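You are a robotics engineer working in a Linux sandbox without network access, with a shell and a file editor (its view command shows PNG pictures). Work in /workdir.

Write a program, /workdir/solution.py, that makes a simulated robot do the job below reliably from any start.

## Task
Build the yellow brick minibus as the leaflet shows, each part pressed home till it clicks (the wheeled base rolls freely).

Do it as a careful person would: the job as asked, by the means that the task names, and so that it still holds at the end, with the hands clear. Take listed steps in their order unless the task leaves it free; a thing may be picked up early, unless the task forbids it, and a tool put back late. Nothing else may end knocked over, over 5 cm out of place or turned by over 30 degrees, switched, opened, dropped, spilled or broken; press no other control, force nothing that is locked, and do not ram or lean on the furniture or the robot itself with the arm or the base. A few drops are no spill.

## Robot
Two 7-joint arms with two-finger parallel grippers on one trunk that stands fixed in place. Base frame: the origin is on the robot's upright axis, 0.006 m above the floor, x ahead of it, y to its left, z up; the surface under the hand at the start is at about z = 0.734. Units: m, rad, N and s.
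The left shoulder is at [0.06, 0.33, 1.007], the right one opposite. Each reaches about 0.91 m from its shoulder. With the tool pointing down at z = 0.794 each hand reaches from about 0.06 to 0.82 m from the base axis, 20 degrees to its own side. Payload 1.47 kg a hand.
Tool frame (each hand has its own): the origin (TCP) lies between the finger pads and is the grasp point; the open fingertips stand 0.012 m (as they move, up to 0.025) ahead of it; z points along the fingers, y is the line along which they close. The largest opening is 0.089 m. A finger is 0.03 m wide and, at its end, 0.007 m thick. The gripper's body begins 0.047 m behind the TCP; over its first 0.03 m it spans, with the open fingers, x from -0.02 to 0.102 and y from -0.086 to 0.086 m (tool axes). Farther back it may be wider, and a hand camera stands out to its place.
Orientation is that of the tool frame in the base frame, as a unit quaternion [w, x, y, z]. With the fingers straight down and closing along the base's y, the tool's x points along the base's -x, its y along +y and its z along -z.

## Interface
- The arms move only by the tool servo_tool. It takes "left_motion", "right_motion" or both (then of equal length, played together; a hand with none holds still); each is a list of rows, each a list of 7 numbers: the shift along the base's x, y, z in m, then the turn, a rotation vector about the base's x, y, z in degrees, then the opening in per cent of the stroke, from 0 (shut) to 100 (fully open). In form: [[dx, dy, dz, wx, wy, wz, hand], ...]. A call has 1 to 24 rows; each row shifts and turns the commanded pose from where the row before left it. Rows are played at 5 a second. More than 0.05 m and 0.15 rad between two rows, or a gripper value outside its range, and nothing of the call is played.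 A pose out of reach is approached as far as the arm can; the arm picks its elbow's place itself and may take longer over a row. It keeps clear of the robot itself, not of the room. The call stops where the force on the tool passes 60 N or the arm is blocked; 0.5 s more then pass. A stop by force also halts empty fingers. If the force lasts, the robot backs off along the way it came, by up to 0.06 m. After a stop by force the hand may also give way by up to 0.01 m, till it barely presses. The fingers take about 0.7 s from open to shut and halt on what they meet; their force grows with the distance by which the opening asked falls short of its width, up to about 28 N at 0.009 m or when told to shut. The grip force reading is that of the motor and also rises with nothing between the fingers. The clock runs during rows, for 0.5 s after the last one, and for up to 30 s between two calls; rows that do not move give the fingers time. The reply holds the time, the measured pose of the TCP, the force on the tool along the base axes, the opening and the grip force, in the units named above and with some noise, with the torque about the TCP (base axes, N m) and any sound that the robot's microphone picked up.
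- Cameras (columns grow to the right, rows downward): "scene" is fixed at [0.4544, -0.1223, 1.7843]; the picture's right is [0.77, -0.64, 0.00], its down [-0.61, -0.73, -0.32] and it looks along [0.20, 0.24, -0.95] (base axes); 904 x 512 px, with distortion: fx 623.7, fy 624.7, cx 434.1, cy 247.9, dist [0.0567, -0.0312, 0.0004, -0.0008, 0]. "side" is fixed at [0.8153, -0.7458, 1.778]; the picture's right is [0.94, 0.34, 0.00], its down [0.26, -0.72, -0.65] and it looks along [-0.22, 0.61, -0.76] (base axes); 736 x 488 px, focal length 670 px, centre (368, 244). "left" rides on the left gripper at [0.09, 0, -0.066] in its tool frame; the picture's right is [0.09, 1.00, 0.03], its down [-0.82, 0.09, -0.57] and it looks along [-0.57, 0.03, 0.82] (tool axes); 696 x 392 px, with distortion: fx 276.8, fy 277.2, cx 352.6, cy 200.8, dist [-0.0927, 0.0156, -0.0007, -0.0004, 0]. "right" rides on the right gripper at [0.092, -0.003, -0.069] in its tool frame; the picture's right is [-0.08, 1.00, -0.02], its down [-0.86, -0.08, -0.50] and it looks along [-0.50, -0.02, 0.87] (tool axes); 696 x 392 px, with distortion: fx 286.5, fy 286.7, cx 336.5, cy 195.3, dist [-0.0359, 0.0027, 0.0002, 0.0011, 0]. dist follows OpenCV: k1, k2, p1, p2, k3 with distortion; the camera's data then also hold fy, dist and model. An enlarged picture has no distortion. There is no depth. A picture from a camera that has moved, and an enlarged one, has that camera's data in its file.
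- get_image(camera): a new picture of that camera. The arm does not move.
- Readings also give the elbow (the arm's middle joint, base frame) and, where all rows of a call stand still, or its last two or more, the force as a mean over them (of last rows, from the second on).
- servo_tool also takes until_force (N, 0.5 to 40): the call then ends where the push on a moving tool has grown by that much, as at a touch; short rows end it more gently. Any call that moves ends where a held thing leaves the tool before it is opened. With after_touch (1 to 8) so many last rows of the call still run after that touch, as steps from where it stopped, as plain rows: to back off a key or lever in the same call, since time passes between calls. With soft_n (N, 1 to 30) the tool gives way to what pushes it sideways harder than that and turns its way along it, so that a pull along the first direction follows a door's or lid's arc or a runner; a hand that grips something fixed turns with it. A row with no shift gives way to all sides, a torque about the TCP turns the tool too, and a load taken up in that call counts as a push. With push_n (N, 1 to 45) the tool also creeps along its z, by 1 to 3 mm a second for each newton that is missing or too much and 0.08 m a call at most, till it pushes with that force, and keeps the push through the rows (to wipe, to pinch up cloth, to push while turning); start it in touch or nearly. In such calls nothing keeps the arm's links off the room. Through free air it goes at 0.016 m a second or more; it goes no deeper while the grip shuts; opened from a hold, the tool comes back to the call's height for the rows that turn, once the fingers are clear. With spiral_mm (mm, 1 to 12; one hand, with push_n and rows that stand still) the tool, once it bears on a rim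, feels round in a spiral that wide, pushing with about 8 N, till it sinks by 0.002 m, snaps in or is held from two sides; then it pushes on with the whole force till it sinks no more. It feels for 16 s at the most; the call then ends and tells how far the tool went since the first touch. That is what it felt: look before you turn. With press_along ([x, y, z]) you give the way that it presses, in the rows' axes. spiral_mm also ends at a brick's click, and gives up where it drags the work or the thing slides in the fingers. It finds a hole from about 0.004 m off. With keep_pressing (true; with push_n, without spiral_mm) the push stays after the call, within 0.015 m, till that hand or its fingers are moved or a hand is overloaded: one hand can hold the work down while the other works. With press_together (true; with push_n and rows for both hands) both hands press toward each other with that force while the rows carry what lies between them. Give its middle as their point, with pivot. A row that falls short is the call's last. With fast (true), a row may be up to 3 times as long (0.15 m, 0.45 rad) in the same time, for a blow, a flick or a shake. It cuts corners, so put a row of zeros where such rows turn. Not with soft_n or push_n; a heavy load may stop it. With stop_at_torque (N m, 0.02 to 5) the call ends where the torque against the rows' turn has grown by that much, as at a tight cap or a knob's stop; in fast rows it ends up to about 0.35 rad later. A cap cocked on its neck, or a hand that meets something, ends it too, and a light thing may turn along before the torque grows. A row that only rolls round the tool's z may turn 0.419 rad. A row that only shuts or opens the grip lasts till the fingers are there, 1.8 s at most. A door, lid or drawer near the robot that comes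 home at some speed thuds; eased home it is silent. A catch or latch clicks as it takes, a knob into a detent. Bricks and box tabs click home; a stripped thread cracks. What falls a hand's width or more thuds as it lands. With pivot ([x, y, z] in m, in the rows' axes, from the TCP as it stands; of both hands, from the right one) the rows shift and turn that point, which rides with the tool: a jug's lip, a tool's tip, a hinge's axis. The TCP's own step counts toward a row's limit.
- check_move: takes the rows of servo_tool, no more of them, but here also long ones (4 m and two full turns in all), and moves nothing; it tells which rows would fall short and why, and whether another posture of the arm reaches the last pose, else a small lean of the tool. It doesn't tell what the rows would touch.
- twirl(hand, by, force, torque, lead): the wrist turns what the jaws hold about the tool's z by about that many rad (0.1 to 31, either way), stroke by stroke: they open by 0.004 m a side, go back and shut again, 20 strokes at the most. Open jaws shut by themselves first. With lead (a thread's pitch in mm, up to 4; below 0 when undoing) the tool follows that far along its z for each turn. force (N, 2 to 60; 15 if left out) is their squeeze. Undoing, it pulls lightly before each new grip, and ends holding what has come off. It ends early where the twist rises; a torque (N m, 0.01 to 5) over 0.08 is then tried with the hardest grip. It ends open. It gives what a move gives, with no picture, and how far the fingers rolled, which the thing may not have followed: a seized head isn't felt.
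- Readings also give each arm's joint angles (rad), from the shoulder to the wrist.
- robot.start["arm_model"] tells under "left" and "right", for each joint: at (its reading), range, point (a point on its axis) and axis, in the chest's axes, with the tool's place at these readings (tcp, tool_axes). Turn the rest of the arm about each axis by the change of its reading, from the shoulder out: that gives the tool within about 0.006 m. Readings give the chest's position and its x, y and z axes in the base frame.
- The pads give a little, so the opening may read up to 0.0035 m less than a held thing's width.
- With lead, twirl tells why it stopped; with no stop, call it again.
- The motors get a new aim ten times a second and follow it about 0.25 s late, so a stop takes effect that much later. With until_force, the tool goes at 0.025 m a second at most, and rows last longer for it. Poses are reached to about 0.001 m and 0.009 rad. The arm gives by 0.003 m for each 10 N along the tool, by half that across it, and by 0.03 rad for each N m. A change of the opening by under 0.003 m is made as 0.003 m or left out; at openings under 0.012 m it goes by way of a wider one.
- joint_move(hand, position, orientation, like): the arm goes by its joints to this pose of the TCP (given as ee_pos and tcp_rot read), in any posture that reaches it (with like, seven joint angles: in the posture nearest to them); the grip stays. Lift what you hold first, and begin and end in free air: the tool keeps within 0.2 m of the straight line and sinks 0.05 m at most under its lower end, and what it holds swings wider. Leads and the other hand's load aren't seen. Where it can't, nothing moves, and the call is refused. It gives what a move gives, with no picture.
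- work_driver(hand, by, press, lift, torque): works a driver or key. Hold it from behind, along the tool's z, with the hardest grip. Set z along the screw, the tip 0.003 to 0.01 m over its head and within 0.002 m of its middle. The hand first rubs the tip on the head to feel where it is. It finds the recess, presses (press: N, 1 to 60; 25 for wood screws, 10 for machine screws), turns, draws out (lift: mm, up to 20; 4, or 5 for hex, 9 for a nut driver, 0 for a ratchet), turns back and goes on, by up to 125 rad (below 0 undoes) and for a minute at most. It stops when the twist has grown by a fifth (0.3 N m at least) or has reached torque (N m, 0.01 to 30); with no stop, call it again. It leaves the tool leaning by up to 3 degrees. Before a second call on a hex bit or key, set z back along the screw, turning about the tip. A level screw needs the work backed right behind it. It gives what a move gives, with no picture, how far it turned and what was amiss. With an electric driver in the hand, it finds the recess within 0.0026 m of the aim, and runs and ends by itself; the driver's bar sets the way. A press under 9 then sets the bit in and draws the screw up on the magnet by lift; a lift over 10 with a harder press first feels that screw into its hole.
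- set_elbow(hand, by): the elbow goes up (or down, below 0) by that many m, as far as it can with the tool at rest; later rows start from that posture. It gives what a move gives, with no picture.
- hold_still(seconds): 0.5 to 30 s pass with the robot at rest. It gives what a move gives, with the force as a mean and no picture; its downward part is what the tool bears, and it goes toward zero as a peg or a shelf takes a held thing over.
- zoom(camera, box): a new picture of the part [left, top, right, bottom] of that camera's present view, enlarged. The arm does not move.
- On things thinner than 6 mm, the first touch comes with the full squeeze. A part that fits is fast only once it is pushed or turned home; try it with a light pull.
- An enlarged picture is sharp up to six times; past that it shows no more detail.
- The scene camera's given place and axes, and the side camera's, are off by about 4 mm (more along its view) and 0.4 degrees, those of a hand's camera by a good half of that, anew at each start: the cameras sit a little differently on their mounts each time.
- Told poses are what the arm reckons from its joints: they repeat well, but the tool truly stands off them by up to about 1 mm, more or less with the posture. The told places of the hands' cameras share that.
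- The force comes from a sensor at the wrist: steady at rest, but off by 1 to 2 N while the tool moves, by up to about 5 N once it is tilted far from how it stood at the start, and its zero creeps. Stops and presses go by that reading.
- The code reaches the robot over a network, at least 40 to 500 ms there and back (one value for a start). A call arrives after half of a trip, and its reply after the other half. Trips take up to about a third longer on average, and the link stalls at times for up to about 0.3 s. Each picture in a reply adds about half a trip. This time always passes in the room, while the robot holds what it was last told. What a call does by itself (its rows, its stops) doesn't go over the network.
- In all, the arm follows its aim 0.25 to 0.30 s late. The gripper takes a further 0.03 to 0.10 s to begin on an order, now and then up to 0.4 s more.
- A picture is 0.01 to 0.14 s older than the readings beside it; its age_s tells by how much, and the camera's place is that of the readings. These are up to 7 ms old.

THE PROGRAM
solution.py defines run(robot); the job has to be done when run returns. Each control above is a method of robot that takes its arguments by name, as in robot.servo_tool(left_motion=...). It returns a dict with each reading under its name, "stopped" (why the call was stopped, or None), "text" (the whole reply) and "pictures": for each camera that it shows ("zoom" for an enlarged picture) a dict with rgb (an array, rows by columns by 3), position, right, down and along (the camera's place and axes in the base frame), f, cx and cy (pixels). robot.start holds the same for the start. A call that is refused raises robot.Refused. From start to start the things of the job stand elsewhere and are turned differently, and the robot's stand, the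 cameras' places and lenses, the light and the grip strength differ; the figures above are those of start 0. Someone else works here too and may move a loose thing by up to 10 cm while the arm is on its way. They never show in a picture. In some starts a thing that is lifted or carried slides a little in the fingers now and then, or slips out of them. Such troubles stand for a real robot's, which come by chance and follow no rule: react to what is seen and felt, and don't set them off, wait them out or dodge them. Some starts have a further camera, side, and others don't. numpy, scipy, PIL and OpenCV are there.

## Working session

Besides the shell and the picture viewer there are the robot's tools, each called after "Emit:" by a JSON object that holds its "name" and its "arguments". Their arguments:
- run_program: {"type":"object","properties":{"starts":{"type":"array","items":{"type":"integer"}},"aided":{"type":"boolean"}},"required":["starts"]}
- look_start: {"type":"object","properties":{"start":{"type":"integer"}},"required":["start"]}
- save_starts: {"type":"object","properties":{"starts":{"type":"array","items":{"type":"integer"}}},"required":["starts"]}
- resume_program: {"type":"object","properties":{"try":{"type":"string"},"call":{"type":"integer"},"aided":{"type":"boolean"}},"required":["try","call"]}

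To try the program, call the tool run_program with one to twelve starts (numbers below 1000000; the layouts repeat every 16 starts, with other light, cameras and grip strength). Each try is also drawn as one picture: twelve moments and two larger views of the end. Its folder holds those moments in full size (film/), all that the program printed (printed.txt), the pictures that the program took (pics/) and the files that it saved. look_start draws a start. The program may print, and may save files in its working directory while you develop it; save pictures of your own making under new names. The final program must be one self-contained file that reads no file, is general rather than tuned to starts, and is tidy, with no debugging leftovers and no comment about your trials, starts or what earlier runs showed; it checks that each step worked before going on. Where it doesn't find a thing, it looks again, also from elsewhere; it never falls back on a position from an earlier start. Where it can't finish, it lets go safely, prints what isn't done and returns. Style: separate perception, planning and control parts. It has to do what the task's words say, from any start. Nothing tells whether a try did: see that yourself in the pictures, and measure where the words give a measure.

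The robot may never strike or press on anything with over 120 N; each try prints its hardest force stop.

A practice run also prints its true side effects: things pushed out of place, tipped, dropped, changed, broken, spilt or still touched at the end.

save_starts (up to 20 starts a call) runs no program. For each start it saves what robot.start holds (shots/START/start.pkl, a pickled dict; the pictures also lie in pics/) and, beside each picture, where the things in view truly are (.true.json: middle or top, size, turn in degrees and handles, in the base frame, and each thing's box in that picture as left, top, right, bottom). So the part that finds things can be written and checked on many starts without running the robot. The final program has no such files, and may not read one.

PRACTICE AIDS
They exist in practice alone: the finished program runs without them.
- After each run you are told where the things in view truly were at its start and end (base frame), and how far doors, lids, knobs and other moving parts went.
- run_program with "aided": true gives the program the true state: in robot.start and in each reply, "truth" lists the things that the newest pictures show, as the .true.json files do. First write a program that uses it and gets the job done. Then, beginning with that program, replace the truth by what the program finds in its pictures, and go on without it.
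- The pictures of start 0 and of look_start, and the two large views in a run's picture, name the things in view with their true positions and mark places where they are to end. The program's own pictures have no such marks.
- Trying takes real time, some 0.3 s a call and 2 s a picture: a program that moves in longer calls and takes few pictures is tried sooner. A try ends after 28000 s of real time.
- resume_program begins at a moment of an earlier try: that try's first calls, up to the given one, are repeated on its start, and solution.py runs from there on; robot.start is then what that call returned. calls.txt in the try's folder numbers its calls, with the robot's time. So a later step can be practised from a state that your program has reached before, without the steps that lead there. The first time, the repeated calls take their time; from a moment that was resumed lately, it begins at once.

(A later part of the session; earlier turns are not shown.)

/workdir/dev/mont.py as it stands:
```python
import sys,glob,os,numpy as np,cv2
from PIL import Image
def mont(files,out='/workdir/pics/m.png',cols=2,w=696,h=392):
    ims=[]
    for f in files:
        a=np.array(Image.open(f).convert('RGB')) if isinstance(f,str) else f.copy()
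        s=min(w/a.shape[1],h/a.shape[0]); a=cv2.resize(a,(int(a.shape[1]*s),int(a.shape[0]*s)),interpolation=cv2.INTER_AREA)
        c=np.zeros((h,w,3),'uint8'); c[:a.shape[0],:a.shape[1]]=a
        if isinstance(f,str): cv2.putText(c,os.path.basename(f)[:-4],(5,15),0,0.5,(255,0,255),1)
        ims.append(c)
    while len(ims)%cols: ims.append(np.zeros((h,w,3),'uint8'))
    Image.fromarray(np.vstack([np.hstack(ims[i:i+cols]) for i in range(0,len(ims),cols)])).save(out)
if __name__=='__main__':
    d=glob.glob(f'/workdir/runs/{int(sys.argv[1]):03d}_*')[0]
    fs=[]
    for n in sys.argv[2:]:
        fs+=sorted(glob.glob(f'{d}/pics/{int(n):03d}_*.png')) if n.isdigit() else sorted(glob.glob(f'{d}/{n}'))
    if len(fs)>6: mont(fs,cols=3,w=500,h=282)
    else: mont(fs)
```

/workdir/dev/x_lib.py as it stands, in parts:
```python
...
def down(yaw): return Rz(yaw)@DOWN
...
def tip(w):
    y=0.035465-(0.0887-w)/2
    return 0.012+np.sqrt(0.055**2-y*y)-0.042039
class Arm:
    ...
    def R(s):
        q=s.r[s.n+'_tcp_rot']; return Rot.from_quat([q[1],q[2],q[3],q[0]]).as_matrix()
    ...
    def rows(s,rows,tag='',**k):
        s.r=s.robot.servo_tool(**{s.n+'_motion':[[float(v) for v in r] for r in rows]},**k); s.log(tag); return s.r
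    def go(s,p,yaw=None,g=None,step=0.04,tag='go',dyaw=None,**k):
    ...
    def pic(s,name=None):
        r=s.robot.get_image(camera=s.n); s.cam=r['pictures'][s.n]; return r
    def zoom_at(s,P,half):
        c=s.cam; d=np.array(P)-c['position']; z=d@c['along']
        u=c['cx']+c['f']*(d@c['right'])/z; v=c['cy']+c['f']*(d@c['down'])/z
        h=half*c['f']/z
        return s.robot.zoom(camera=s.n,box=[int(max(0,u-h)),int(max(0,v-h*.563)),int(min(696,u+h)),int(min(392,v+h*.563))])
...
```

```bash
cd /workdir; d=$(ls -d runs/* | tail -1); cat $d/printed.txt | cut -c1-200 | tr -s ' ' | head -132
```

```text
go t 3.5 [0.6209, 0.1998, 0.8197] rot [ 0. 0.27 107.98] F [0.0, -0.5, 0.1] T [0.07, -0.02, 0.01] w 0.0887 0.1 q [2.646, -0.742, -2.258, 1.733, -0.665, 0.998, -0.616] stop None []
 still [0. 0. 0.] [-0.3 0.3 -0.1] [ 0.09 -0.07 -0.16] [-2. 2. 1. 4. -2. -1. -2.]
 still [0. 0. 0.] [-0.3 0.4 -0.1] [ 0.09 -0.07 -0.16] [-2. 2. 1. 4. -2. -1. -2.]
 still [0. 0. 0.] [-0.3 0.4 -0.1] [ 0.09 -0.07 -0.16] [-2. 2. 1. 4. -2. -1. -2.]
 still [0. 0. 0.] [-0.3 0.3 -0.1] [ 0.09 -0.07 -0.16] [-2. 2. 1. 4. -2. -1. -2.]
 step 0 1 [0.3 0. 0. ] [-0.3 0.4 -0.1] [ 0.09 -0.07 -0.16] [-2. 2. 1. 4. -2. -1. -2.]
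 step 0 1 [0.6 0. 0. ] [ 0.4 -0.7 0.8] [-0.07 -0.09 -0.16] [ 2. 2. 1. -2. 0. 2. -2.]
 step 0 1 [0.9 0. 0. ] [ 0.3 -0.5 0.7] [ 0.09 -0.07 -0.16] [ 0. 2. 1. -2. 0. 2. -2.]
 step 0 1 [1.2 0. 0. ] [ 0.3 -0.5 0.7] [ 0.09 -0.07 -0.16] [ 0. 2. 1. -2. 0. 2. -2.]
 step 0 1 [1.5 0. 0. ] [ 0.3 -0.5 0.7] [ 0.09 -0.07 -0.16] [ 0. 2. 1. -2. 0. 2. -2.]
 step 0 1 [1.8 0. 0. ] [ 1.7 -0.3 0.6] [ 0.09 -0.07 -0.16] [ 3. -3. 1. -9. -2. 6. -4.]
 step 0 1 [2.1 0. 0. ] [ 1.7 -0.3 0.7] [ 0.09 -0.07 -0.16] [ 3. -2. 1. -9. -2. 6. -4.]
 step 0 1 [2.4 0. 0. ] [ 1.7 -0.3 0.7] [ 0.09 -0.07 -0.16] [ 3. -2. 1. -9. -2. 6. -4.]
 step 0 1 [2.7 0. 0. ] [ 1.7 -0.3 0.7] [ 0.09 -0.07 -0.16] [ 3. -2. 1. -9. -2. 6. -4.]
 step 0 1 [3. 0. 0.] [ 1.7 -0.3 0.7] [ 0.09 -0.07 -0.16] [ 3. -2. 1. -9. -2. 6. -4.]
 step 0 1 [3.3 0. 0. ] [3.3 0. 0.9] [ 0.09 -0.07 -0.16] [ 5. -7. 0. -16. -2. 7. -5.]
 step 0 1 [3.6 0. 0. ] [3.2 0. 0.9] [ 0.09 -0.07 -0.16] [ 5. -7. 0. -16. -2. 7. -4.]
 step 0 1 [3.9 0. 0. ] [3.2 0. 0.9] [ 0.09 -0.07 -0.16] [ 5. -7. 0. -16. -2. 7. -4.]
 step 0 1 [4.2 0. 0. ] [3.2 0. 0.9] [ 0.09 -0.07 -0.16] [ 5. -7. 0. -16. -2. 7. -4.]
 step 0 -1 [3.9 0. 0. ] [3.2 0. 0.9] [ 0.09 -0.07 -0.16] [ 5. -7. 0. -16. -2. 7. -4.]
 step 0 -1 [3.6 0. 0. ] [3.2 0. 0.9] [ 0.09 -0.07 -0.16] [ 5. -7. 0. -16. -2. 7. -4.]
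 step 0 -1 [3.3 0. 0. ] [3.2 0. 0.9] [ 0.09 -0.07 -0.16] [ 5. -7. 0. -16. -2. 7. -4.]
 step 0 -1 [3. 0. 0.] [3.2 0. 0.9] [ 0.09 -0.07 -0.16] [ 5. -7. 0. -16. -2. 7. -4.]
 step 0 -1 [2.7 0. 0. ] [ 1.7 -0.2 0.9] [-0.07 -0.09 -0.16] [ 3. -3. 1. -9. -2. 6. -2.]
 step 0 -1 [2.4 0. 0. ] [ 1.7 -0.2 0.9] [ 0.09 -0.07 -0.16] [ 3. -3. 1. -9. -2. 6. -2.]
 step 0 -1 [2.1 0. 0. ] [ 1.7 -0.2 0.9] [ 0.09 -0.07 -0.16] [ 3. -3. 1. -9. -2. 6. -4.]
 step 0 -1 [1.8 0. 0. ] [ 1.7 -0.2 0.9] [ 0.09 -0.07 -0.16] [ 3. -3. 1. -9. -2. 6. -2.]
 step 0 -1 [1.5 0. 0. ] [ 1.7 -0.2 0.9] [ 0.09 -0.07 -0.16] [ 3. -3. 1. -9. -2. 6. -2.]
 step 0 -1 [1.2 0. 0. ] [0.5 0.1 0.3] [ 0.09 -0.07 -0.16] [ 0. 0. 3. -2. -2. 2. -2.]
 step 0 -1 [0.9 0. 0. ] [0.5 0. 0.4] [ 0.09 -0.07 -0.16] [ 0. 0. 3. -2. -2. 2. -2.]
 step 0 -1 [0.6 0. 0. ] [0.5 0. 0.4] [ 0.09 -0.07 -0.16] [ 0. 0. 3. -2. -2. 2. -2.]
 step 0 -1 [0.3 0. 0. ] [0.5 0. 0.4] [ 0.09 -0.07 -0.16] [ 0. 0. 3. -2. -2. 2. -2.]
 step 0 -1 [0. 0. 0.] [-0.4 0.6 0.7] [-0.07 -0.09 -0.16] [-4. 2. 5. 4. -2. 0. -2.]
 step 1 1 [0. 0.3 0. ] [-0.5 0.5 0.7] [ 0.09 -0.07 -0.16] [-4. 2. 5. 4. -2. 0. -2.]
 step 1 1 [0. 0.6 0. ] [-0.5 0.5 0.7] [ 0.09 -0.07 -0.16] [-4. 2. 5. 4. -2. 0. -2.]
 step 1 1 [0. 0.9 0. ] [-0.5 0.6 0.7] [ 0.09 -0.07 -0.16] [-4. 2. 5. 4. -2. 0. -2.]
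 step 1 1 [0. 1.2 0. ] [-0.5 0.5 0.7] [ 0.09 -0.07 -0.16] [-4. 2. 5. 4. -2. 0. -2.]
 step 1 1 [0. 1.5 0. ] [-0.5 2. 0.6] [-0.07 -0.09 -0.16] [-9. 4. 7. 5. -2. 0. -4.]
 step 1 1 [0. 1.8 0. ] [-0.5 1.9 0.6] [ 0.09 -0.07 -0.16] [-7. 4. 5. 5. -2. 0. -4.]
 step 1 1 [0. 2.1 0. ] [-0.5 1.8 0.6] [ 0.09 -0.07 -0.16] [-7. 4. 5. 5. -2. 0. -4.]
 step 1 1 [0. 2.4 0. ] [-0.5 1.9 0.6] [ 0.09 -0.07 -0.16] [-7. 4. 5. 5. -2. 0. -4.]
 step 1 1 [0. 2.7 0. ] [-0.5 1.8 0.6] [ 0.09 -0.07 -0.16] [-7. 4. 5. 5. -2. 0. -4.]
 step 1 1 [0. 3. 0.] [0.1 2.6 0.5] [-0.07 -0.09 -0.16] [-9. 2. 5. 4. -2. 0. -5.]
 step 1 1 [0. 3.3 0. ] [-0.6 3.3 0.4] [ 0.09 -0.07 -0.16] [-12. 4. 7. 7. -2. -1. -5.]
 step 1 1 [0. 3.6 0. ] [-0.5 3.3 0.5] [ 0.09 -0.07 -0.16] [-11. 4. 7. 7. -2. -1. -5.]
 step 1 1 [0. 3.9 0. ] [-0.5 3.3 0.4] [ 0.09 -0.07 -0.16] [-11. 4. 7. 7. -2. -1. -5.]
 step 1 1 [0. 4.2 0. ] [0.1 4.3 0.4] [ 0.09 -0.07 -0.16] [-12. 4. 7. 5. -3. 0. -7.]
 step 1 -1 [0. 3.9 0. ] [0. 4.2 0.4] [ 0.09 -0.07 -0.16] [-12. 4. 7. 5. -3. 0. -7.]
 step 1 -1 [0. 3.6 0. ] [-0.8 3.3 0.5] [ 0.09 -0.07 -0.16] [-12. 4. 7. 7. -3. -1. -5.]
 step 1 -1 [0. 3.3 0. ] [-0.7 3.4 0.6] [ 0.09 -0.07 -0.16] [-12. 4. 7. 7. -3. -1. -5.]
 step 1 -1 [0. 3. 0.] [-0.7 3.4 0.5] [ 0.09 -0.07 -0.16] [-12. 4. 7. 7. -3. -1. -5.]
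 step 1 -1 [0. 2.7 0. ] [-0.7 3.4 0.5] [ 0.09 -0.07 -0.16] [-12. 4. 7. 7. -3. -1. -5.]
 step 1 -1 [0. 2.4 0. ] [-0.5 1.8 0.4] [ 0.09 -0.07 -0.16] [-9. 2. 7. 5. -3. 0. -2.]
 step 1 -1 [0. 2.1 0. ] [-0.6 1.9 0.3] [ 0.09 -0.07 -0.16] [-9. 2. 7. 5. -3. 0. -2.]
 step 1 -1 [0. 1.8 0. ] [-0.6 1.9 0.3] [ 0.09 -0.07 -0.16] [-9. 2. 7. 5. -3. 0. -2.]
 step 1 -1 [0. 1.5 0. ] [-0.6 1.9 0.3] [ 0.09 -0.07 -0.16] [-9. 2. 7. 5. -3. 0. -2.]
 step 1 -1 [0. 1.2 0. ] [-0.6 1.9 0.3] [ 0.09 -0.07 -0.16] [-9. 2. 7. 5. -3. 0. -2.]
 step 1 -1 [0. 0.9 0. ] [-0.3 0.5 0.6] [ 0.09 -0.07 -0.16] [-5. 2. 7. 2. -3. 2. 0.]
 step 1 -1 [0. 0.6 0. ] [-0.4 0.6 0.5] [ 0.09 -0.07 -0.16] [-5. 2. 7. 4. -3. 2. 0.]
 step 1 -1 [0. 0.3 0. ] [-0.3 0.6 0.5] [ 0.09 -0.07 -0.16] [-5. 2. 7. 4. -3. 2. 0.]
 step 1 -1 [0. 0. 0.] [-0.4 0.6 0.5] [ 0.09 -0.07 -0.16] [-5. 2. 7. 4. -3. 2. 0.]
 step 2 1 [0. 0. 0.3] [-0.4 0.6 0.5] [ 0.09 -0.07 -0.16] [-5. 2. 7. 4. -3. 2. 0.]
 step 2 1 [0. 0. 0.6] [-0.3 0.6 0.5] [ 0.09 -0.07 -0.16] [-5. 2. 7. 4. -3. 2. 0.]
 step 2 1 [0. 0. 0.9] [-0.4 0.3 1.7] [-0.07 -0.09 -0.16] [-7. 2. 8. 2. -3. 4. 0.]
 step 2 1 [0. 0. 1.2] [-0.4 0.3 1.7] [ 0.09 -0.07 -0.16] [-7. 2. 8. 2. -3. 4. 0.]
 step 2 1 [0. 0. 1.5] [-0.4 0.3 1.7] [ 0.09 -0.07 -0.16] [-7. 2. 8. 2. -3. 4. 0.]
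 step 2 1 [0. 0. 1.8] [-0.4 0.3 1.7] [ 0.09 -0.07 -0.16] [-7. 2. 8. 2. -3. 4. 0.]
 step 2 1 [0. 0. 2.1] [-0.1 0.6 2.6] [-0.07 -0.09 -0.16] [-7. 4. 10. 2. -2. 6. -2.]
 step 2 1 [0. 0. 2.4] [-0.1 0.6 2.5] [ 0.09 -0.07 -0.16] [-7. 4. 10. 2. -2. 6. -2.]
 step 2 1 [0. 0. 2.7] [-0.1 0.6 2.5] [ 0.09 -0.07 -0.16] [-7. 4. 10. 2. -2. 6. -2.]
 step 2 1 [0. 0. 3.] [-0.3 0.3 3.5] [ 0.09 -0.07 -0.16] [-9. 5. 12. 2. -2. 7. -2.]
 step 2 1 [0. 0. 3.3] [-0.3 0.3 3.4] [ 0.09 -0.07 -0.16] [-9. 5. 12. 2. -2. 7. -2.]
 step 2 1 [0. 0. 3.6] [-0.3 0.3 3.4] [ 0.09 -0.07 -0.16] [-9. 5. 12. 2. -2. 7. -2.]
 step 2 1 [0. 0. 3.9] [-1. -0.4 4.5] [-0.07 -0.09 -0.16] [-9. 7. 14. 4. 0. 7. 0.]
 step 2 1 [0. 0. 4.2] [-1. -0.3 4.3] [ 0.09 -0.07 -0.16] [-9. 7. 14. 4. 0. 7. 0.]
 step 2 -1 [0. 0. 3.9] [-1.1 -0.3 4.3] [ 0.09 -0.07 -0.16] [-9. 7. 14. 4. 0. 7. 0.]
 step 2 -1 [0. 0. 3.6] [-1. -0.3 4.3] [ 0.09 -0.07 -0.16] [-9. 7. 14. 4. 0. 7. 0.]
 step 2 -1 [0. 0. 3.3] [-1.1 -0.3 3.5] [ 0.09 -0.07 -0.16] [-9. 5. 12. 4. -2. 7. 0.]
 step 2 -1 [0. 0. 3.] [-1.1 -0.3 3.6] [ 0.09 -0.07 -0.16] [-9. 5. 14. 4. -2. 7. 0.]
 step 2 -1 [0. 0. 2.7] [-1.1 -0.3 3.6] [ 0.09 -0.07 -0.16] [-9. 5. 12. 4. -2. 7. 0.]
 step 2 -1 [0. 0. 2.4] [-0.8 -0.2 2.3] [ 0.09 -0.07 -0.16] [-7. 4. 12. 4. -3. 6. 2.]
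 step 2 -1 [0. 0. 2.1] [-0.8 -0.2 2.4] [ 0.09 -0.07 -0.16] [-7. 4. 12. 4. -3. 6. 2.]
 step 2 -1 [0. 0. 1.8] [-0.8 -0.2 2.4] [ 0.09 -0.07 -0.16] [-7. 4. 12. 4. -3. 6. 2.]
 step 2 -1 [0. 0. 1.5] [-0.7 -0.3 1.6] [ 0.09 -0.07 -0.16] [-7. 2. 10. 4. -5. 4. 2.]
 step 2 -1 [0. 0. 1.2] [-0.7 -0.4 1.6] [ 0.09 -0.07 -0.16] [-7. 2. 10. 4. -5. 4. 2.]
 step 2 -1 [0. 0. 0.9] [-0.7 -0.4 1.6] [ 0.09 -0.07 -0.16] [-7. 2. 10. 4. -5. 4. 2.]
 step 2 -1 [0. 0. 0.6] [-0.7 -0.4 1.6] [ 0.09 -0.07 -0.16] [-7. 2. 10. 4. -5. 4. 2.]
 step 2 -1 [0. 0. 0.3] [-1.1 -0.3 0.3] [ 0.09 -0.07 -0.16] [-7. 0. 10. 5. -7. 2. 3.]
 step 2 -1 [0. 0. 0.] [-1.1 -0.2 0.4] [ 0.09 -0.07 -0.16] [-7. 0. 10. 5. -7. 2. 3.]
 rot 3 1 [0. 0. 0.] [-1.1 -0.2 0.4] [ 0.09 -0.07 -0.16] [-7. 0. 10. 5. -7. 2. 3.]
 rot 3 1 [0. 0. 0.] [-1.1 -0.3 0.4] [ 0.09 -0.07 -0.16] [-7. 0. 10. 5. -7. 2. 3.]
 rot 3 1 [0. 0. 0.] [-0.6 -0.3 0.5] [ 0.83 -0.03 -0.07] [ 5. 0. 3. -3. -14. 13. 9.]
 rot 3 1 [0. 0. 0.] [-0.7 -0.5 0.2] [ 0.73 0.03 -0.07] [ 5. 0. 3. -3. -12. 13. 9.]
 rot 3 1 [0. 0. 0.] [-0.7 -0.5 0.3] [ 0.73 0.03 -0.07] [ 5. 0. 3. -3. -12. 13. 9.]
 rot 3 1 [0. 0. 0.] [-0.7 -0.5 0.3] [ 0.73 0.03 -0.07] [ 5. 0. 3. -3. -12. 13. 9.]
 rot 3 1 [0. 0. 0.] [-0.7 -0.5 0.3] [ 0.73 0.03 -0.07] [ 5. 0. 3. -3. -12. 13. 9.]
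 rot 3 1 [0. 0. 0.] [-0.7 -0.5 0.3] [ 0.73 0.03 -0.07] [ 5. 0. 3. -3. -12. 13. 9.]
 rot 3 1 [0. 0. 0.] [-0.7 -0.4 0.3] [ 0.73 0.03 -0.07] [ 5. 0. 3. -3. -12. 13. 9.]
 rot 3 1 [0. 0. 0.] [-0.7 -0.3 0.2] [ 1.47 0.07 -0.07] [ 16. 0. -2. -9. -19. 21. 16.]
 rot 3 -1 [0. 0. 0.] [-0.8 -0.2 0.1] [ 1.47 0.07 -0.07] [ 14. 0. -2. -9. -19. 21. 16.]
 rot 3 -1 [0. 0. 0.] [-0.2 0. 0.3] [ 0.67 -0.06 -0.07] [ 3. 0. 5. -3. -14. 11. 10.]
 rot 3 -1 [0. 0. 0.] [-0.6 -0.2 0.2] [ 0.73 0.03 -0.07] [ 3. 0. 5. -2. -14. 13. 10.]
 rot 3 -1 [0. 0. 0.] [-0.5 -0.2 0.2] [ 0.73 0.03 -0.07] [ 3. 0. 5. -2. -14. 13. 10.]
 rot 3 -1 [0. 0. 0.] [-0.5 -0.2 0.2] [ 0.73 0.03 -0.07] [ 3. 0. 5. -2. -14. 13. 10.]
 rot 3 -1 [0. 0. 0.] [-0.5 -0.2 0.2] [ 0.73 0.03 -0.07] [ 3. 0. 5. -2. -14. 13. 10.]
 rot 3 -1 [0. 0. 0.] [-0.5 -0.2 0.2] [ 0.73 0.03 -0.07] [ 3. 0. 5. -2. -14. 13. 10.]
 rot 3 -1 [0. 0. 0.] [-0.5 -0.2 0.2] [ 0.73 0.03 -0.07] [ 3. 0. 5. -2. -14. 13. 10.]
 rot 3 -1 [0. 0. 0.] [-0.5 -0.2 0.2] [ 0.73 0.03 -0.07] [ 3. 0. 5. -2. -14. 13. 10.]
 rot 3 -1 [0. 0. 0.] [-0.6 -0.1 0.2] [-0.07 -0.09 -0.16] [-9. -2. 12. 4. -9. 2. 3.]
 rot 4 1 [0. 0. 0.] [-0.5 0. 0.2] [ 0.09 -0.07 -0.16] [-7. -2. 12. 4. -9. 2. 3.]
 rot 4 1 [0. 0. 0.] [-0.7 -0.4 0.1] [ 0.36 0.3 -0.16] [ 0. -5. 8. -7. -9. 16. 3.]
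 rot 4 1 [0. 0. 0.] [-0.2 -0.2 0.1] [ 0.36 0.3 -0.16] [ 0. -5. 8. -7. -9. 16. 3.]
 rot 4 1 [0. 0. 0.] [-0.3 -0.2 0.1] [ 0.36 0.3 -0.16] [ 0. -5. 8. -7. -9. 16. 3.]
 rot 4 1 [0. 0. 0.] [-0.3 -0.2 0.2] [ 0.36 0.3 -0.16] [ 0. -5. 8. -7. -9. 16. 3.]
 rot 4 1 [0. 0. 0.] [-0.3 -0.2 0.1] [ 0.36 0.3 -0.16] [ 0. -5. 8. -7. -9. 16. 3.]
 rot 4 1 [0. 0. 0.] [-0.3 0.1 0.2] [-0.1 0.64 -0.16] [ -4. -10. 12. -12. -2. 20. -4.]
 rot 4 1 [0. 0. 0.] [-0.2 -0.1 0.1] [-0.1 0.64 -0.16] [ -4. -10. 12. -12. -2. 20. -4.]
 rot 4 1 [0. 0. 0.] [-0.2 -0.1 0.3] [ 0.17 1.01 -0. ] [ 3. -14. 8. -23. -2. 33. -4.]
 rot 4 1 [0. 0. 0.] [-0.4 -0.1 0.2] [ 0.17 1.01 -0. ] [ 3. -14. 8. -21. -2. 33. -4.]
 rot 4 -1 [0. 0. 0.] [-0.3 -0.1 0.3] [ 0.17 1.01 -0. ] [ 3. -14. 8. -21. -2. 33. -4.]
 rot 4 -1 [0. 0. 0.] [-0.4 -0.1 0.3] [ 0.17 1.01 -0. ] [ 3. -14. 8. -21. -2. 33. -4.]
 rot 4 -1 [0. 0. 0.] [-0.4 -0.1 0.2] [ 0.17 1.01 -0. ] [ 3. -14. 8. -21. -2. 33. -4.]
 rot 4 -1 [0. 0. 0.] [-0.6 0. 0.3] [-0.01 0.57 -0.16] [ -4. -10. 12. -10. -3. 21. -4.]
 rot 4 -1 [0. 0. 0.] [-0.4 0. 0.3] [-0.01 0.57 -0.16] [ -4. -10. 12. -12. -3. 20. -4.]
 rot 4 -1 [0. 0. 0.] [-0.5 -0.1 0.2] [ 0.36 0.3 -0.07] [ -2. -7. 10. -7. -10. 16. 3.]
 rot 4 -1 [0. 0. 0.] [-0.5 -0.1 0.3] [ 0.36 0.3 -0.07] [ -2. -5. 10. -7. -10. 16. 3.]
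 rot 4 -1 [0. 0. 0.] [-0.5 -0.1 0.3] [ 0.36 0.3 -0.07] [ -2. -5. 10. -7. -10. 16. 3.]
 rot 4 -1 [0. 0. 0.] [-0.5 -0.1 0.2] [ 0.36 0.3 -0.07] [ -2. -5. 10. -7. -10. 16. 3.]
 rot 4 -1 [0. 0. 0.] [-0.4 0.1 0.4] [-0.07 -0.09 0. ] [ -9. -3. 14. 4. -10. 2. 5.]
 rot 5 1 [0. 0. 0.] [-0.6 0. 0.3] [ 0.09 -0.07 0. ] [ -9. -3. 14. 4. -10. 4. 5.]
 rot 5 1 [0. 0. 0.] [-0.6 0. 0.3] [ 0.09 -0.07 0. ] [ -9. -3. 14. 4. -10. 4. 5.]
 rot 5 1 [0. 0. 0.] [-0.6 0. 0.2] [ 0.09 -0.07 0.41] [-9. -2. 12. 4. -9. 2. 12.]
```

```bash
cd /workdir; cat > dev/x3.py <<'EOF'
def run(robot):
  for name,P,yaw in (('left',[0.62,0.3,0.84],60),('right',[0.62,0.05,0.84],-40)):
    L=Arm(robot,name)
    L.go(P,np.radians(yaw),g=50)
    L.rows([[0]*6+[50]]*3)
    cmd=np.zeros(6); p0=np.array(P); R0=down(np.radians(yaw)); q0=np.array(L.r[name+'_joint angles'])
    def err(tag):
        print('%s'%tag,(1000*cmd[:3]).round(1),(1000*(L.p-p0-cmd[:3])).round(1),(np.degrees(Rot.from_matrix(L.R@R0.T).as_rotvec())).round(1),(1000*(np.array(L.r[name+'_joint angles'])-q0)).round(0).astype(int))
    L.log=lambda tag:None
    for ax in (0,1):
        for i in range(12):
            d=np.zeros(3); d[ax]=0.0002
            L.rows([[d[0],d[1],0.005,0,0,0,50],[0,0,-0.005,0,0,0,50],[0]*6+[50],[0]*6+[50]]); cmd[:3]+=d; err('hop %d'%(ax))
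    for i in range(6):
        L.rows([[0,0,-0.003,0,0,0,50]]*1,until_force=3); cmd[2]-=0.003; err('until')
    for i in range(4):
        L.rows([[0,0,0,0,0,0,50]]*1,push_n=1);  err('push')
EOF
cat dev/x_lib.py dev/x3.py > solution.py
```

```text
(no output)
```

Emit:
{"name": "run_program", "arguments": {"starts": [0], "aided": true}}

```text
start 0: the program ran to its end; ended at 100 s after 72 calls; force stops 0; side effects: none; picture: runs/011_start0/film.png
truly, at the start (base frame, m): dark grey wheeled base middle [0.63, 0.183, 0.752], turned -72.0 degrees; yellow two-by-four brick middle [0.804, -0.136, 0.75], turned -51.0 degrees; yellow two-by-four brick middle [0.557, 0.521, 0.75], turned -7.0 degrees; white two-by-four brick middle [0.665, 0.002, 0.75], turned 59.0 degrees; yellow two-by-four sloped brick middle [0.703, 0.508, 0.75], turned 50.0 degrees; blue one-by-four window frame middle [0.719, -0.115, 0.759], turned -135.0 degrees; blue one-by-two window frame middle [0.599, 0.005, 0.759], turned -158.0 degrees; blue one-by-two window frame middle [0.532, 0.389, 0.759], turned 0.0 degrees; blue one-by-four window frame middle [0.667, -0.113, 0.759], turned 86.0 degrees; yellow two-by-four brick middle [0.582, -0.094, 0.75], turned 96.0 degrees; white two-by-four brick middle [0.738, -0.209, 0.75], turned 171.0 degrees; yellow two-by-four brick middle [0.608, 0.367, 0.75], turned 176.0 degrees; orange round brick middle [0.542, 0.454, 0.75], turned 59.0 degrees; toy wheel middle [0.577, 0.218, 0.748], turned to 0.0 degrees (shut 0.0, open 360.0); toy wheel middle [0.653, 0.242, 0.748], turned to 0.0 degrees (shut 0.0, open 360.0); toy wheel middle [0.607, 0.124, 0.748], turned to 0.0 degrees (shut 0.0, open 360.0)
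truly, at the end (base frame, m): dark grey wheeled base middle [0.63, 0.183, 0.752], turned -72.0 degrees; yellow two-by-four brick middle [0.804, -0.136, 0.75], turned -51.0 degrees; yellow two-by-four brick middle [0.557, 0.521, 0.75], turned -7.0 degrees; white two-by-four brick middle [0.665, 0.002, 0.75], turned 59.0 degrees; yellow two-by-four sloped brick middle [0.703, 0.508, 0.75], turned 50.0 degrees; blue one-by-four window frame middle [0.719, -0.115, 0.759], turned -135.0 degrees; blue one-by-two window frame middle [0.599, 0.005, 0.759], turned -158.0 degrees; blue one-by-two window frame middle [0.532, 0.389, 0.759], turned 0.0 degrees; blue one-by-four window frame middle [0.667, -0.113, 0.759], turned 86.0 degrees; yellow two-by-four brick middle [0.582, -0.094, 0.75], turned 96.0 degrees; white two-by-four brick middle [0.738, -0.209, 0.75], turned 171.0 degrees; yellow two-by-four brick middle [0.608, 0.367, 0.75], turned 176.0 degrees; orange round brick middle [0.542, 0.454, 0.75], turned 59.0 degrees; toy wheel middle [0.653, 0.242, 0.748], turned to 0.0 degrees (shut 0.0, open 360.0); toy wheel middle [0.607, 0.124, 0.748], turned to 0.0 degrees (shut 0.0, open 360.0); toy wheel middle [0.577, 0.218, 0.748], turned to 0.0 degrees (shut 0.0, open 360.0)
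truly, parts that move: toy wheel turns from 0 (shut) to 360 (open) degrees: 0 at the start, 0 to 0 on the way, 0 at the end; toy wheel turns from 0 (shut) to 360 (open) degrees: 0 at the start, 0 to 0 on the way, 0 at the end; toy wheel turns from 0 (shut) to 360 (open) degrees: 0 at the start, 0 to 0 on the way, 0 at the end; toy wheel turns from 0 (shut) to 360 (open) degrees: 0 at the start, 0 to 0 on the way, 0 at the end
.  -0.5 -0.2] [ 0.2 -0.2  0.1] [-6  2  4 -2 -3  0  0]
hop 0 [1.2 0.  0. ] [-0.  -0.2 -0.8] [ 0.2 -0.2  0.1] [-6  6  5 -5 -5  0  0]
hop 0 [1.4 0.  0. ] [0.2 0.  0.3] [ 0.2 -0.2  0.1] [-6  6  7 -9 -5  3  2]
hop 0 [1.6 0.  0. ] [ 0.  -0.1  0. ] [ 0.2 -0.2  0.1] [-6  6  7 -7 -7  1  2]
hop 0 [1.8 0.  0. ] [ 0.3 -0.5 -0.1] [ 0.2 -0.2  0.1] [-7  7  9 -9 -7  3  0]
hop 0 [2. 0. 0.] [ 0.1 -0.1 -1. ] [ 0.2 -0.2  0.1] [ -7   9   9 -12  -7   3   2]
hop 0 [2.2 0.  0. ] [0.1 0.2 0.1] [ 0.2 -0.2  0.1] [ -9   9  11 -16  -9   7   2]
hop 0 [2.4 0.  0. ] [-0.4 -0.3 -0.2] [ 0.2 -0.2  0.1] [ -9   7  11 -11  -9   3   2]
hop 1 [2.4 0.2 0. ] [ 0.1  0.2 -0.1] [ 0.2 -0.2  0.1] [ -9  11  12 -17 -10   7   2]
hop 1 [2.4 0.4 0. ] [-0.1 -0.2  0.2] [ 0.2 -0.2  0.1] [-11  11  12 -16 -10   7   3]
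hop 1 [2.4 0.6 0. ] [ 0.2 -0.2 -0.2] [ 0.2 -0.2  0.1] [-11  13  14 -19 -12   7   3]
hop 1 [2.4 0.8 0. ] [-0.1  0.3 -0.6] [ 0.2 -0.2  0.1] [-11  13  16 -19 -12   7   5]
hop 1 [2.4 1.  0. ] [-0.  -0.4 -0.8] [ 0.2 -0.2  0.1] [ 15  13 -29 -19  24   7 -12]
hop 1 [2.4 1.2 0. ] [ 0.1 -0.4  0.1] [ 0.2 -0.2  0.1] [ 14  13 -28 -21  23   8 -12]
hop 1 [2.4 1.4 0. ] [ 0.2 -0.5 -0.6] [ 0.2 -0.2  0.1] [ 14  14 -26 -21  23   8 -12]
hop 1 [2.4 1.6 0. ] [ 0.2 -0.7 -0.1] [ 0.2 -0.2  0.1] [ 14  14 -24 -23  21   8 -11]
hop 1 [2.4 1.8 0. ] [-0.1 -0.4 -0.4] [ 0.2 -0.2  0.1] [ 14  14 -24 -23  19   8 -11]
hop 1 [2.4 2.  0. ] [ 0.4 -0.4 -0.6] [ 0.2 -0.2  0.1] [ 12  16 -22 -24  19   8  -9]
hop 1 [2.4 2.2 0. ] [ 0.8 -0.3 -0.5] [ 0.2 -0.2  0.1] [ 12  18 -21 -28  17  10  -9]
hop 1 [2.4 2.4 0. ] [-0.3 -0.1 -0.3] [ 0.2 -0.2  0.1] [ 12  14 -21 -23  17   8  -7]
until [ 2.4  2.4 -3. ] [-0.4 -0.2 -0.6] [ 0.2 -0.2  0.1] [ 12  18 -19 -21  16   3  -7]
until [ 2.4  2.4 -6. ] [-0.1 -0.2 -0.7] [ 0.2 -0.2  0.1] [ 12  23 -19 -17  16  -4  -7]
until [ 2.4  2.4 -9. ] [-0.  -0.  -0.9] [ 0.2 -0.2  0.1] [ 12  25 -19 -16  16 -11  -7]
until [  2.4   2.4 -12. ] [-0.2 -0.1 -0.7] [ 0.2 -0.2  0.1] [ 12  28 -19 -12  16 -16  -7]
until [  2.4   2.4 -15. ] [-0.2 -0.  -0.7] [ 0.2 -0.2  0.1] [ 10  32 -17  -9  14 -21  -7]
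until [  2.4   2.4 -18. ] [-0.1 -0.2 -0.6] [ 0.2 -0.2  0.1] [ 10  35 -17  -7  14 -28  -7]
push [  2.4   2.4 -18. ] [-0.  -0.2 -0.3] [ 0.2 -0.2  0.1] [ 10  35 -17  -7  14 -28  -7]
push [  2.4   2.4 -18. ] [-0.2  0.1 -1.5] [ 0.2 -0.2  0.1] [ 10  37 -17  -5  14 -30  -7]
push [  2.4   2.4 -18. ] [-0.2  0.1 -1.4] [ 0.2 -0.2  0.1] [ 10  37 -17  -5  14 -30  -7]
push [  2.4   2.4 -18. ] [-0.2 -0.2 -2.5] [ 0.2 -0.2  0.1] [ 10  37 -17  -5  14 -32  -7]
```

```bash
cd /workdir; d=$(ls -d runs/* | tail -1); cat $d/printed.txt | cut -c1-200 | tr -s ' ' | head -42
```

```text
go t 2.5 [0.6203, 0.2999, 0.8391] rot [ 0. 0.12 59.9 ] F [0.3, 0.4, -0.3] T [-0.06, 0.04, 0.0] w 0.0448 0.1 q [2.309, -0.796, -2.04, 1.777, -0.798, 1.094, -1.545] stop None []
 t 3.8 [0.6203, 0.2996, 0.8393] rot [-0.12 0. 59.9 ] F [-0.1, 0.2, -0.1] T [-0.04, -0.01, 0.0] w 0.0448 0.0 q [2.309, -0.794, -2.039, 1.778, -0.798, 1.093, -1.545] stop None []
hop 0 [0.2 0. 0. ] [ 0.4 -0.5 -0.4] [-0.1 -0.1 -0.1] [ 0 -2 2 -1 -1 1 2]
hop 0 [0.4 0. 0. ] [ 0.5 -0.5 -0.7] [-0.1 -0.1 -0.1] [ 0 -4 2 -3 -3 3 2]
hop 0 [0.6 0. 0. ] [-0.4 0. -0.3] [-0.1 -0.1 -0.1] [-5 -4 6 -1 -3 3 2]
hop 0 [0.8 0. 0. ] [ 0.7 -0.3 -0.1] [-0.1 -0.1 -0.1] [ 0 -7 4 -8 -5 7 2]
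hop 0 [1. 0. 0.] [ 0.3 -0.1 -0.1] [-0.1 -0.1 -0.1] [-2 -7 6 -6 -7 7 2]
hop 0 [1.2 0. 0. ] [ 0.3 -0.4 0. ] [-0.1 -0.1 -0.1] [-2 -9 7 -8 -7 8 4]
hop 0 [1.4 0. 0. ] [ 0.3 -0.5 -0.7] [-0.1 -0.1 -0.1] [ -2 -12 7 -8 -10 8 6]
hop 0 [1.6 0. 0. ] [ 0.2 -0.6 -0.1] [-0.1 -0.1 -0.1] [ -2 -12 9 -8 -10 10 6]
hop 0 [1.8 0. 0. ] [ 0.9 0. -0.1] [-0.1 -0.1 -0.1] [ -2 -16 9 -12 -12 12 4]
hop 0 [2. 0. 0.] [ 0.7 -0.3 0.1] [-0.1 -0.1 -0.1] [ -2 -16 11 -12 -14 14 6]
hop 0 [2.2 0. 0. ] [ 0.4 -0.4 -0.5] [-0.1 -0.1 -0.1] [ 7 -2 -7 -10 4 1 -3]
hop 0 [2.4 0. 0. ] [ 0.5 -0.4 -0.4] [-0.1 -0.1 -0.1] [ 9 -4 -7 -12 2 3 -3]
hop 1 [2.4 0.2 0. ] [ 0.5 -0.5 -0.2] [-0.1 -0.1 -0.1] [ 7 -5 -5 -12 0 5 -3]
hop 1 [2.4 0.4 0. ] [ 0.5 -0.7 -0.2] [-0.1 -0.1 -0.1] [ 5 -7 -3 -12 -1 5 -1]
hop 1 [2.4 0.6 0. ] [ 0.1 -0.4 -0.3] [-0.1 -0.1 -0.1] [ 4 -7 -1 -10 -3 5 -1]
hop 1 [2.4 0.8 0. ] [ 0.2 -0.3 0.1] [-0.1 -0.1 -0.1] [ 2 -7 0 -12 -3 7 -1]
hop 1 [2.4 1. 0. ] [ 0.2 -0.7 0.3] [-0.1 -0.1 -0.1] [ 2 -9 2 -12 -5 8 -1]
hop 1 [2.4 1.2 0. ] [ 0.8 -0.1 -0.9] [-0.1 -0.1 -0.1] [ 2 -12 2 -13 -7 8 -1]
hop 1 [2.4 1.4 0. ] [ 0.4 -0.3 -0.2] [-0.1 -0.1 -0.1] [ 0 -12 4 -13 -8 10 0]
hop 1 [2.4 1.6 0. ] [ 0.1 -0. -0.1] [-0.1 -0.1 -0.1] [ -3 -12 6 -12 -8 10 0]
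hop 1 [2.4 1.8 0. ] [ 0.3 -0.4 -0.1] [-0.1 -0.1 -0.1] [ -3 -14 7 -12 -10 12 0]
hop 1 [2.4 2. 0. ] [ 0.4 -0.4 0. ] [-0.1 -0.1 -0.1] [ -3 -14 9 -13 -12 12 0]
hop 1 [2.4 2.2 0. ] [ 0.4 -0.5 0.1] [-0.1 -0.1 -0.1] [ 5 0 -8 -12 6 1 -8]
hop 1 [2.4 2.4 0. ] [-0.1 -0.2 -0.9] [-0.1 -0.1 -0.1] [ 2 -2 -7 -8 4 1 -7]
until [ 2.4 2.4 -3. ] [-0.2 0.1 -1. ] [-0.1 0.1 -0.1] [ 5 -7 -12 -8 -1 -4 -5]
until [ 2.4 2.4 -6. ] [-0.2 -0.1 0.1] [-0.1 0.1 -0.1] [ 5 -11 -14 -6 -5 -7 -3]
until [ 2.4 2.4 -9. ] [ 0.4 -0.2 -0.1] [-0.1 0.1 -0.2] [ 9 -16 -19 -5 -12 -13 0]
until [ 2.4 2.4 -12. ] [ 0.2 -0.3 -0.4] [-0.1 -0.1 -0.1] [ 11 -21 -22 -5 -17 -18 2]
until [ 2.4 2.4 -15. ] [ 0.2 -0.5 -0.4] [-0.1 -0.1 -0.1] [ 12 -25 -26 -3 -21 -21 6]
until [ 2.4 2.4 -18. ] [ 0.3 -0.4 -0.3] [-0.1 -0.1 -0.1] [ 16 -30 -31 -1 -26 -27 7]
push [ 2.4 2.4 -18. ] [ 0.2 -0.2 -0.9] [-0.1 -0.1 -0.1] [ 16 -32 -31 -1 -28 -28 9]
push [ 2.4 2.4 -18. ] [ 0.3 -0.2 -0.7] [-0.1 -0.1 -0.1] [ 16 -30 -31 -1 -28 -28 9]
push [ 2.4 2.4 -18. ] [ 0.2 -0.4 -1.9] [-0.1 -0.1 -0.1] [ 16 -33 -33 -1 -29 -28 9]
push [ 2.4 2.4 -18. ] [ 0.3 -0.3 -1.8] [-0.1 -0.1 -0.1] [ 16 -32 -33 -1 -29 -28 9]
go t 52.5 [0.6212, 0.0493, 0.8411] rot [ 0.23 -0.12 -39.88] F [0.2, 0.1, -0.3] T [-0.01, 0.03, 0.0] w 0.0445 0.1 q [0.583, 0.86, 0.019, 1.134, -0.014, 1.141, -1.845] stop None []
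 t 54.6 [0.6202, 0.0498, 0.8398] rot [ 0.23 -0.12 -39.88] F [0.2, 0.0, -0.1] T [0.01, 0.03, 0.0] w 0.0445 0.2 q [0.585, 0.86, 0.019, 1.138, -0.014, 1.14, -1.843] stop None []
hop 0 [0.2 0. 0. ] [-0.1 -0.4 -0.3] [ 0.2 -0.2 0.1] [-2 -1 0 3 0 -2 0]
hop 0 [0.4 0. 0. ] [-0.1 0. -0.5] [ 0.2 -0.2 0.1] [-2 2 2 0 -2 -2 0]
hop 0 [0.6 0. 0. ] [ 0.8 -0.3 0.3] [ 0.2 -0.2 0.1] [-4 4 2 -7 -2 1 0]
hop 0 [0.8 0. 0. ] [ 0.4 -0.4 0. ] [ 0.2 -0.2 0.1] [-4 4 4 -5 -3 1 0]
```

```bash
cd /workdir
cat > dev/x4.py <<'EOF'
def run(robot):
    T=robot.start['truth']
    A={n:Arm(robot,n) for n in ('left','right')}
    done=set(); meta=[]
    for n in A:
        a=A[n]; a.log=lambda t:None; sg=1 if n=='left' else -1
        a.go([0.35,sg*0.55,1.0],dyaw=sg*np.radians(110)); a.pic()
    for n in A:
      a=A[n]; sg=1 if n=='left' else -1; cur=110
      for t in sorted(T,key=lambda t:t['centre'][0]):
        c=np.array(t['centre'])
        if t['name'] in done or not any(k in t['name'] for k in ('base','two','four','round')) or (c[1]>0.03)!=(n=='left') or np.hypot(c[0]-.06,abs(c[1])-.33)>0.68: continue
        done.add(t['name'])
        for yaw,back,up in ((60,0.0,0.085),(140,-0.03,0.085),(220,0.03,0.085),(300,0.0,0.13))[::1 if cur<180 else -1]:
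            y=np.radians(sg*yaw); f=np.array([np.cos(y),np.sin(y),0])
            if 'base' in t['name']: up+=0.03
            a.go(c-f*back+[0,0,up],dyaw=sg*np.radians(yaw-cur)); cur=yaw
            a.rows([[0]*6+[100]]*2)
            c0=robot.start['pictures'][n]; q=robot.start[n+'_tcp_rot']; R0=Rot.from_quat([q[1],q[2],q[3],q[0]]).as_matrix(); D=a.R@R0.T
            a.cam=dict(c0,position=a.p+D@(c0['position']-robot.start[n+'_ee_pos']),right=D@c0['right'],down=D@c0['down'],along=D@c0['along'])
            r=a.zoom_at(c,0.14 if 'base' in t['name'] else 0.075)
            meta.append((t,n,a.p,a.R,r['pictures']['zoom']))
      a.go([0.35,sg*0.55,1.0],dyaw=sg*np.radians(110-cur))
    pickle.dump(meta,open('views.pkl','wb'))
EOF
cat dev/x_lib.py dev/x4.py > solution.py
```

```text
(no output)
```

Emit:
{"name": "run_program", "arguments": {"starts": [5,6], "aided": true}}

```text
start 5: the program ran to its end; ended at 125 s after 90 calls; force stops 0; side effects: none; picture: runs/012_start5/film.png
truly, at the start (base frame, m): dark grey wheeled base middle [0.536, 0.134, 0.768], turned 14.0 degrees; yellow two-by-four brick middle [0.711, 0.486, 0.765], turned -151.0 degrees; yellow two-by-four brick middle [0.645, -0.188, 0.765], turned -134.0 degrees; white two-by-four brick middle [0.688, -0.036, 0.765], turned 120.0 degrees; yellow two-by-four sloped brick middle [0.569, 0.529, 0.765], turned -82.0 degrees; blue one-by-four window frame middle [0.628, 0.435, 0.775], turned -157.0 degrees; blue one-by-two window frame middle [0.587, 0.293, 0.775], turned -116.0 degrees; blue one-by-two window frame middle [0.55, -0.248, 0.775], turned -160.0 degrees; blue one-by-four window frame middle [0.568, 0.393, 0.775], turned 79.0 degrees; yellow two-by-four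 brick middle [0.588, -0.294, 0.765], turned 10.0 degrees; white two-by-four brick middle [0.666, 0.386, 0.765], turned -129.0 degrees; yellow two-by-four brick middle [0.534, 0.335, 0.765], turned 111.0 degrees; orange round brick middle [0.535, -0.147, 0.765], turned 62.0 degrees; toy wheel middle [0.479, 0.162, 0.764], turned to 0.0 degrees (shut 0.0, open 360.0); toy wheel middle [0.498, 0.084, 0.764], turned to 0.0 degrees (shut 0.0, open 360.0); toy wheel middle [0.574, 0.185, 0.764], turned to 0.0 degrees (shut 0.0, open 360.0)
truly, at the end (base frame, m): dark grey wheeled base middle [0.536, 0.134, 0.768], turned 14.0 degrees; yellow two-by-four brick middle [0.711, 0.486, 0.765], turned -151.0 degrees; yellow two-by-four brick middle [0.645, -0.188, 0.765], turned -134.0 degrees; white two-by-four brick middle [0.688, -0.036, 0.765], turned 120.0 degrees; yellow two-by-four sloped brick middle [0.569, 0.529, 0.765], turned -82.0 degrees; blue one-by-four window frame middle [0.628, 0.435, 0.775], turned -157.0 degrees; blue one-by-two window frame middle [0.587, 0.293, 0.775], turned -116.0 degrees; blue one-by-two window frame middle [0.55, -0.248, 0.775], turned -160.0 degrees; blue one-by-four window frame middle [0.568, 0.393, 0.775], turned 79.0 degrees; yellow two-by-four brick middle [0.588, -0.294, 0.765], turned 10.0 degrees; white two-by-four brick middle [0.666, 0.386, 0.765], turned -129.0 degrees; yellow two-by-four brick middle [0.534, 0.335, 0.765], turned 111.0 degrees; orange round brick middle [0.535, -0.147, 0.765], turned 62.0 degrees; crayons middle [0.444, -0.706, 0.759], turned -3.0 degrees; clay middle [0.554, -0.724, 0.76], turned -84.0 degrees; left brick tray middle [0.625, 0.417, 0.758], turned -89.0 degrees
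truly, parts that move: toy wheel turns from 0 (shut) to 360 (open) degrees: 0 at the start, 0 to 0 on the way, 0 at the end; toy wheel turns from 0 (shut) to 360 (open) degrees: 0 at the start, 0 to 0 on the way, 0 at the end; toy wheel turns from 0 (shut) to 360 (open) degrees: 0 at the start, 0 to 0 on the way, 0 at the end; toy wheel turns from 0 (shut) to 360 (open) degrees: 0 at the start, 0 to 0 on the way, 0 at the end; toy wheel turns from 0 (shut) to 360 (open) degrees: 0 at the start, 0 to 0 on the way, 0 at the end

start 6: the program ran to its end; ended at 124 s after 90 calls; force stops 0; side effects: none; picture: runs/012_start6/film.png
truly, at the start (base frame, m): dark grey wheeled base middle [0.506, -0.044, 0.763], turned -12.0 degrees; yellow two-by-four brick middle [0.534, 0.325, 0.761], turned 49.0 degrees; yellow two-by-four brick middle [0.62, 0.37, 0.761], turned 27.0 degrees; white two-by-four brick middle [0.501, -0.217, 0.761], turned 81.0 degrees; yellow two-by-four sloped brick middle [0.635, -0.393, 0.761], turned -101.0 degrees; blue one-by-four window frame middle [0.591, -0.196, 0.77], turned -24.0 degrees; blue one-by-two window frame middle [0.557, -0.425, 0.77], turned 52.0 degrees; blue one-by-two window frame middle [0.498, 0.238, 0.77], turned 34.0 degrees; blue one-by-four window frame middle [0.574, -0.24, 0.77], turned -41.0 degrees; yellow two-by-four brick middle [0.502, -0.292, 0.761], turned -177.0 degrees; white two-by-four brick middle [0.617, 0.285, 0.761], turned 168.0 degrees; yellow two-by-four brick middle [0.624, -0.309, 0.761], turned 76.0 degrees; orange round brick middle [0.68, 0.337, 0.761], turned 101.0 degrees; left brick tray middle [0.593, -0.315, 0.753], turned -87.0 degrees; toy wheel middle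 [0.545, -0.093, 0.759], turned to 0.0 degrees (shut 0.0, open 360.0); toy wheel middle [0.466, 0.006, 0.759], turned to 0.0 degrees (shut 0.0, open 360.0)
truly, at the end (base frame, m): 
truly, parts that move: toy wheel turns from 0 (shut) to 360 (open) degrees: 0 at the start, 0 to 0 on the way, 0 at the end; toy wheel turns from 0 (shut) to 360 (open) degrees: 0 at the start, 0 to 0 on the way, 0 at the end; toy wheel turns from 0 (shut) to 360 (open) degrees: 0 at the start, 0 to 0 on the way, 0 at the end; toy wheel turns from 0 (shut) to 360 (open) degrees: 0 at the start, 0 to 0 on the way, 0 at the end
```

```bash
cd /workdir; ls runs; python3 - <<'EOF'
import pickle,sys,glob
sys.path.insert(0,'dev')
from mont import mont
for i,d in enumerate(sorted(glob.glob('runs/01[23]*'))):
    m=pickle.load(open(d+'/views.pkl','rb'))
    print([(j,x[0]['name'],x[1]) for j,x in enumerate(m)][::4])
    mont([x[4]['rgb'] for x in m],f'pics/m{i}.png',cols=4,w=400,h=226)
EOF
```

```text
002_start0
003_start0
004_start0
005_start0
006_start0
007_start0
008_start0
009_start0
010_start0
011_start0
012_start5
012_start6
[(0, 'yellow two-by-four brick', 'left'), (4, 'dark grey wheeled base', 'left'), (8, 'blue one-by-four window frame', 'left'), (12, 'yellow two-by-four sloped brick', 'left'), (16, 'blue one-by-two window frame', 'left'), (20, 'white two-by-four brick', 'left'), (24, 'orange round brick', 'right')]
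[(0, 'blue one-by-two window frame', 'left'), (4, 'yellow two-by-four brick', 'left'), (8, 'white two-by-four brick', 'left'), (12, 'orange round brick', 'left'), (16, 'dark grey wheeled base', 'right'), (20, 'blue one-by-four window frame', 'right'), (24, 'yellow two-by-four sloped brick', 'right')]
```

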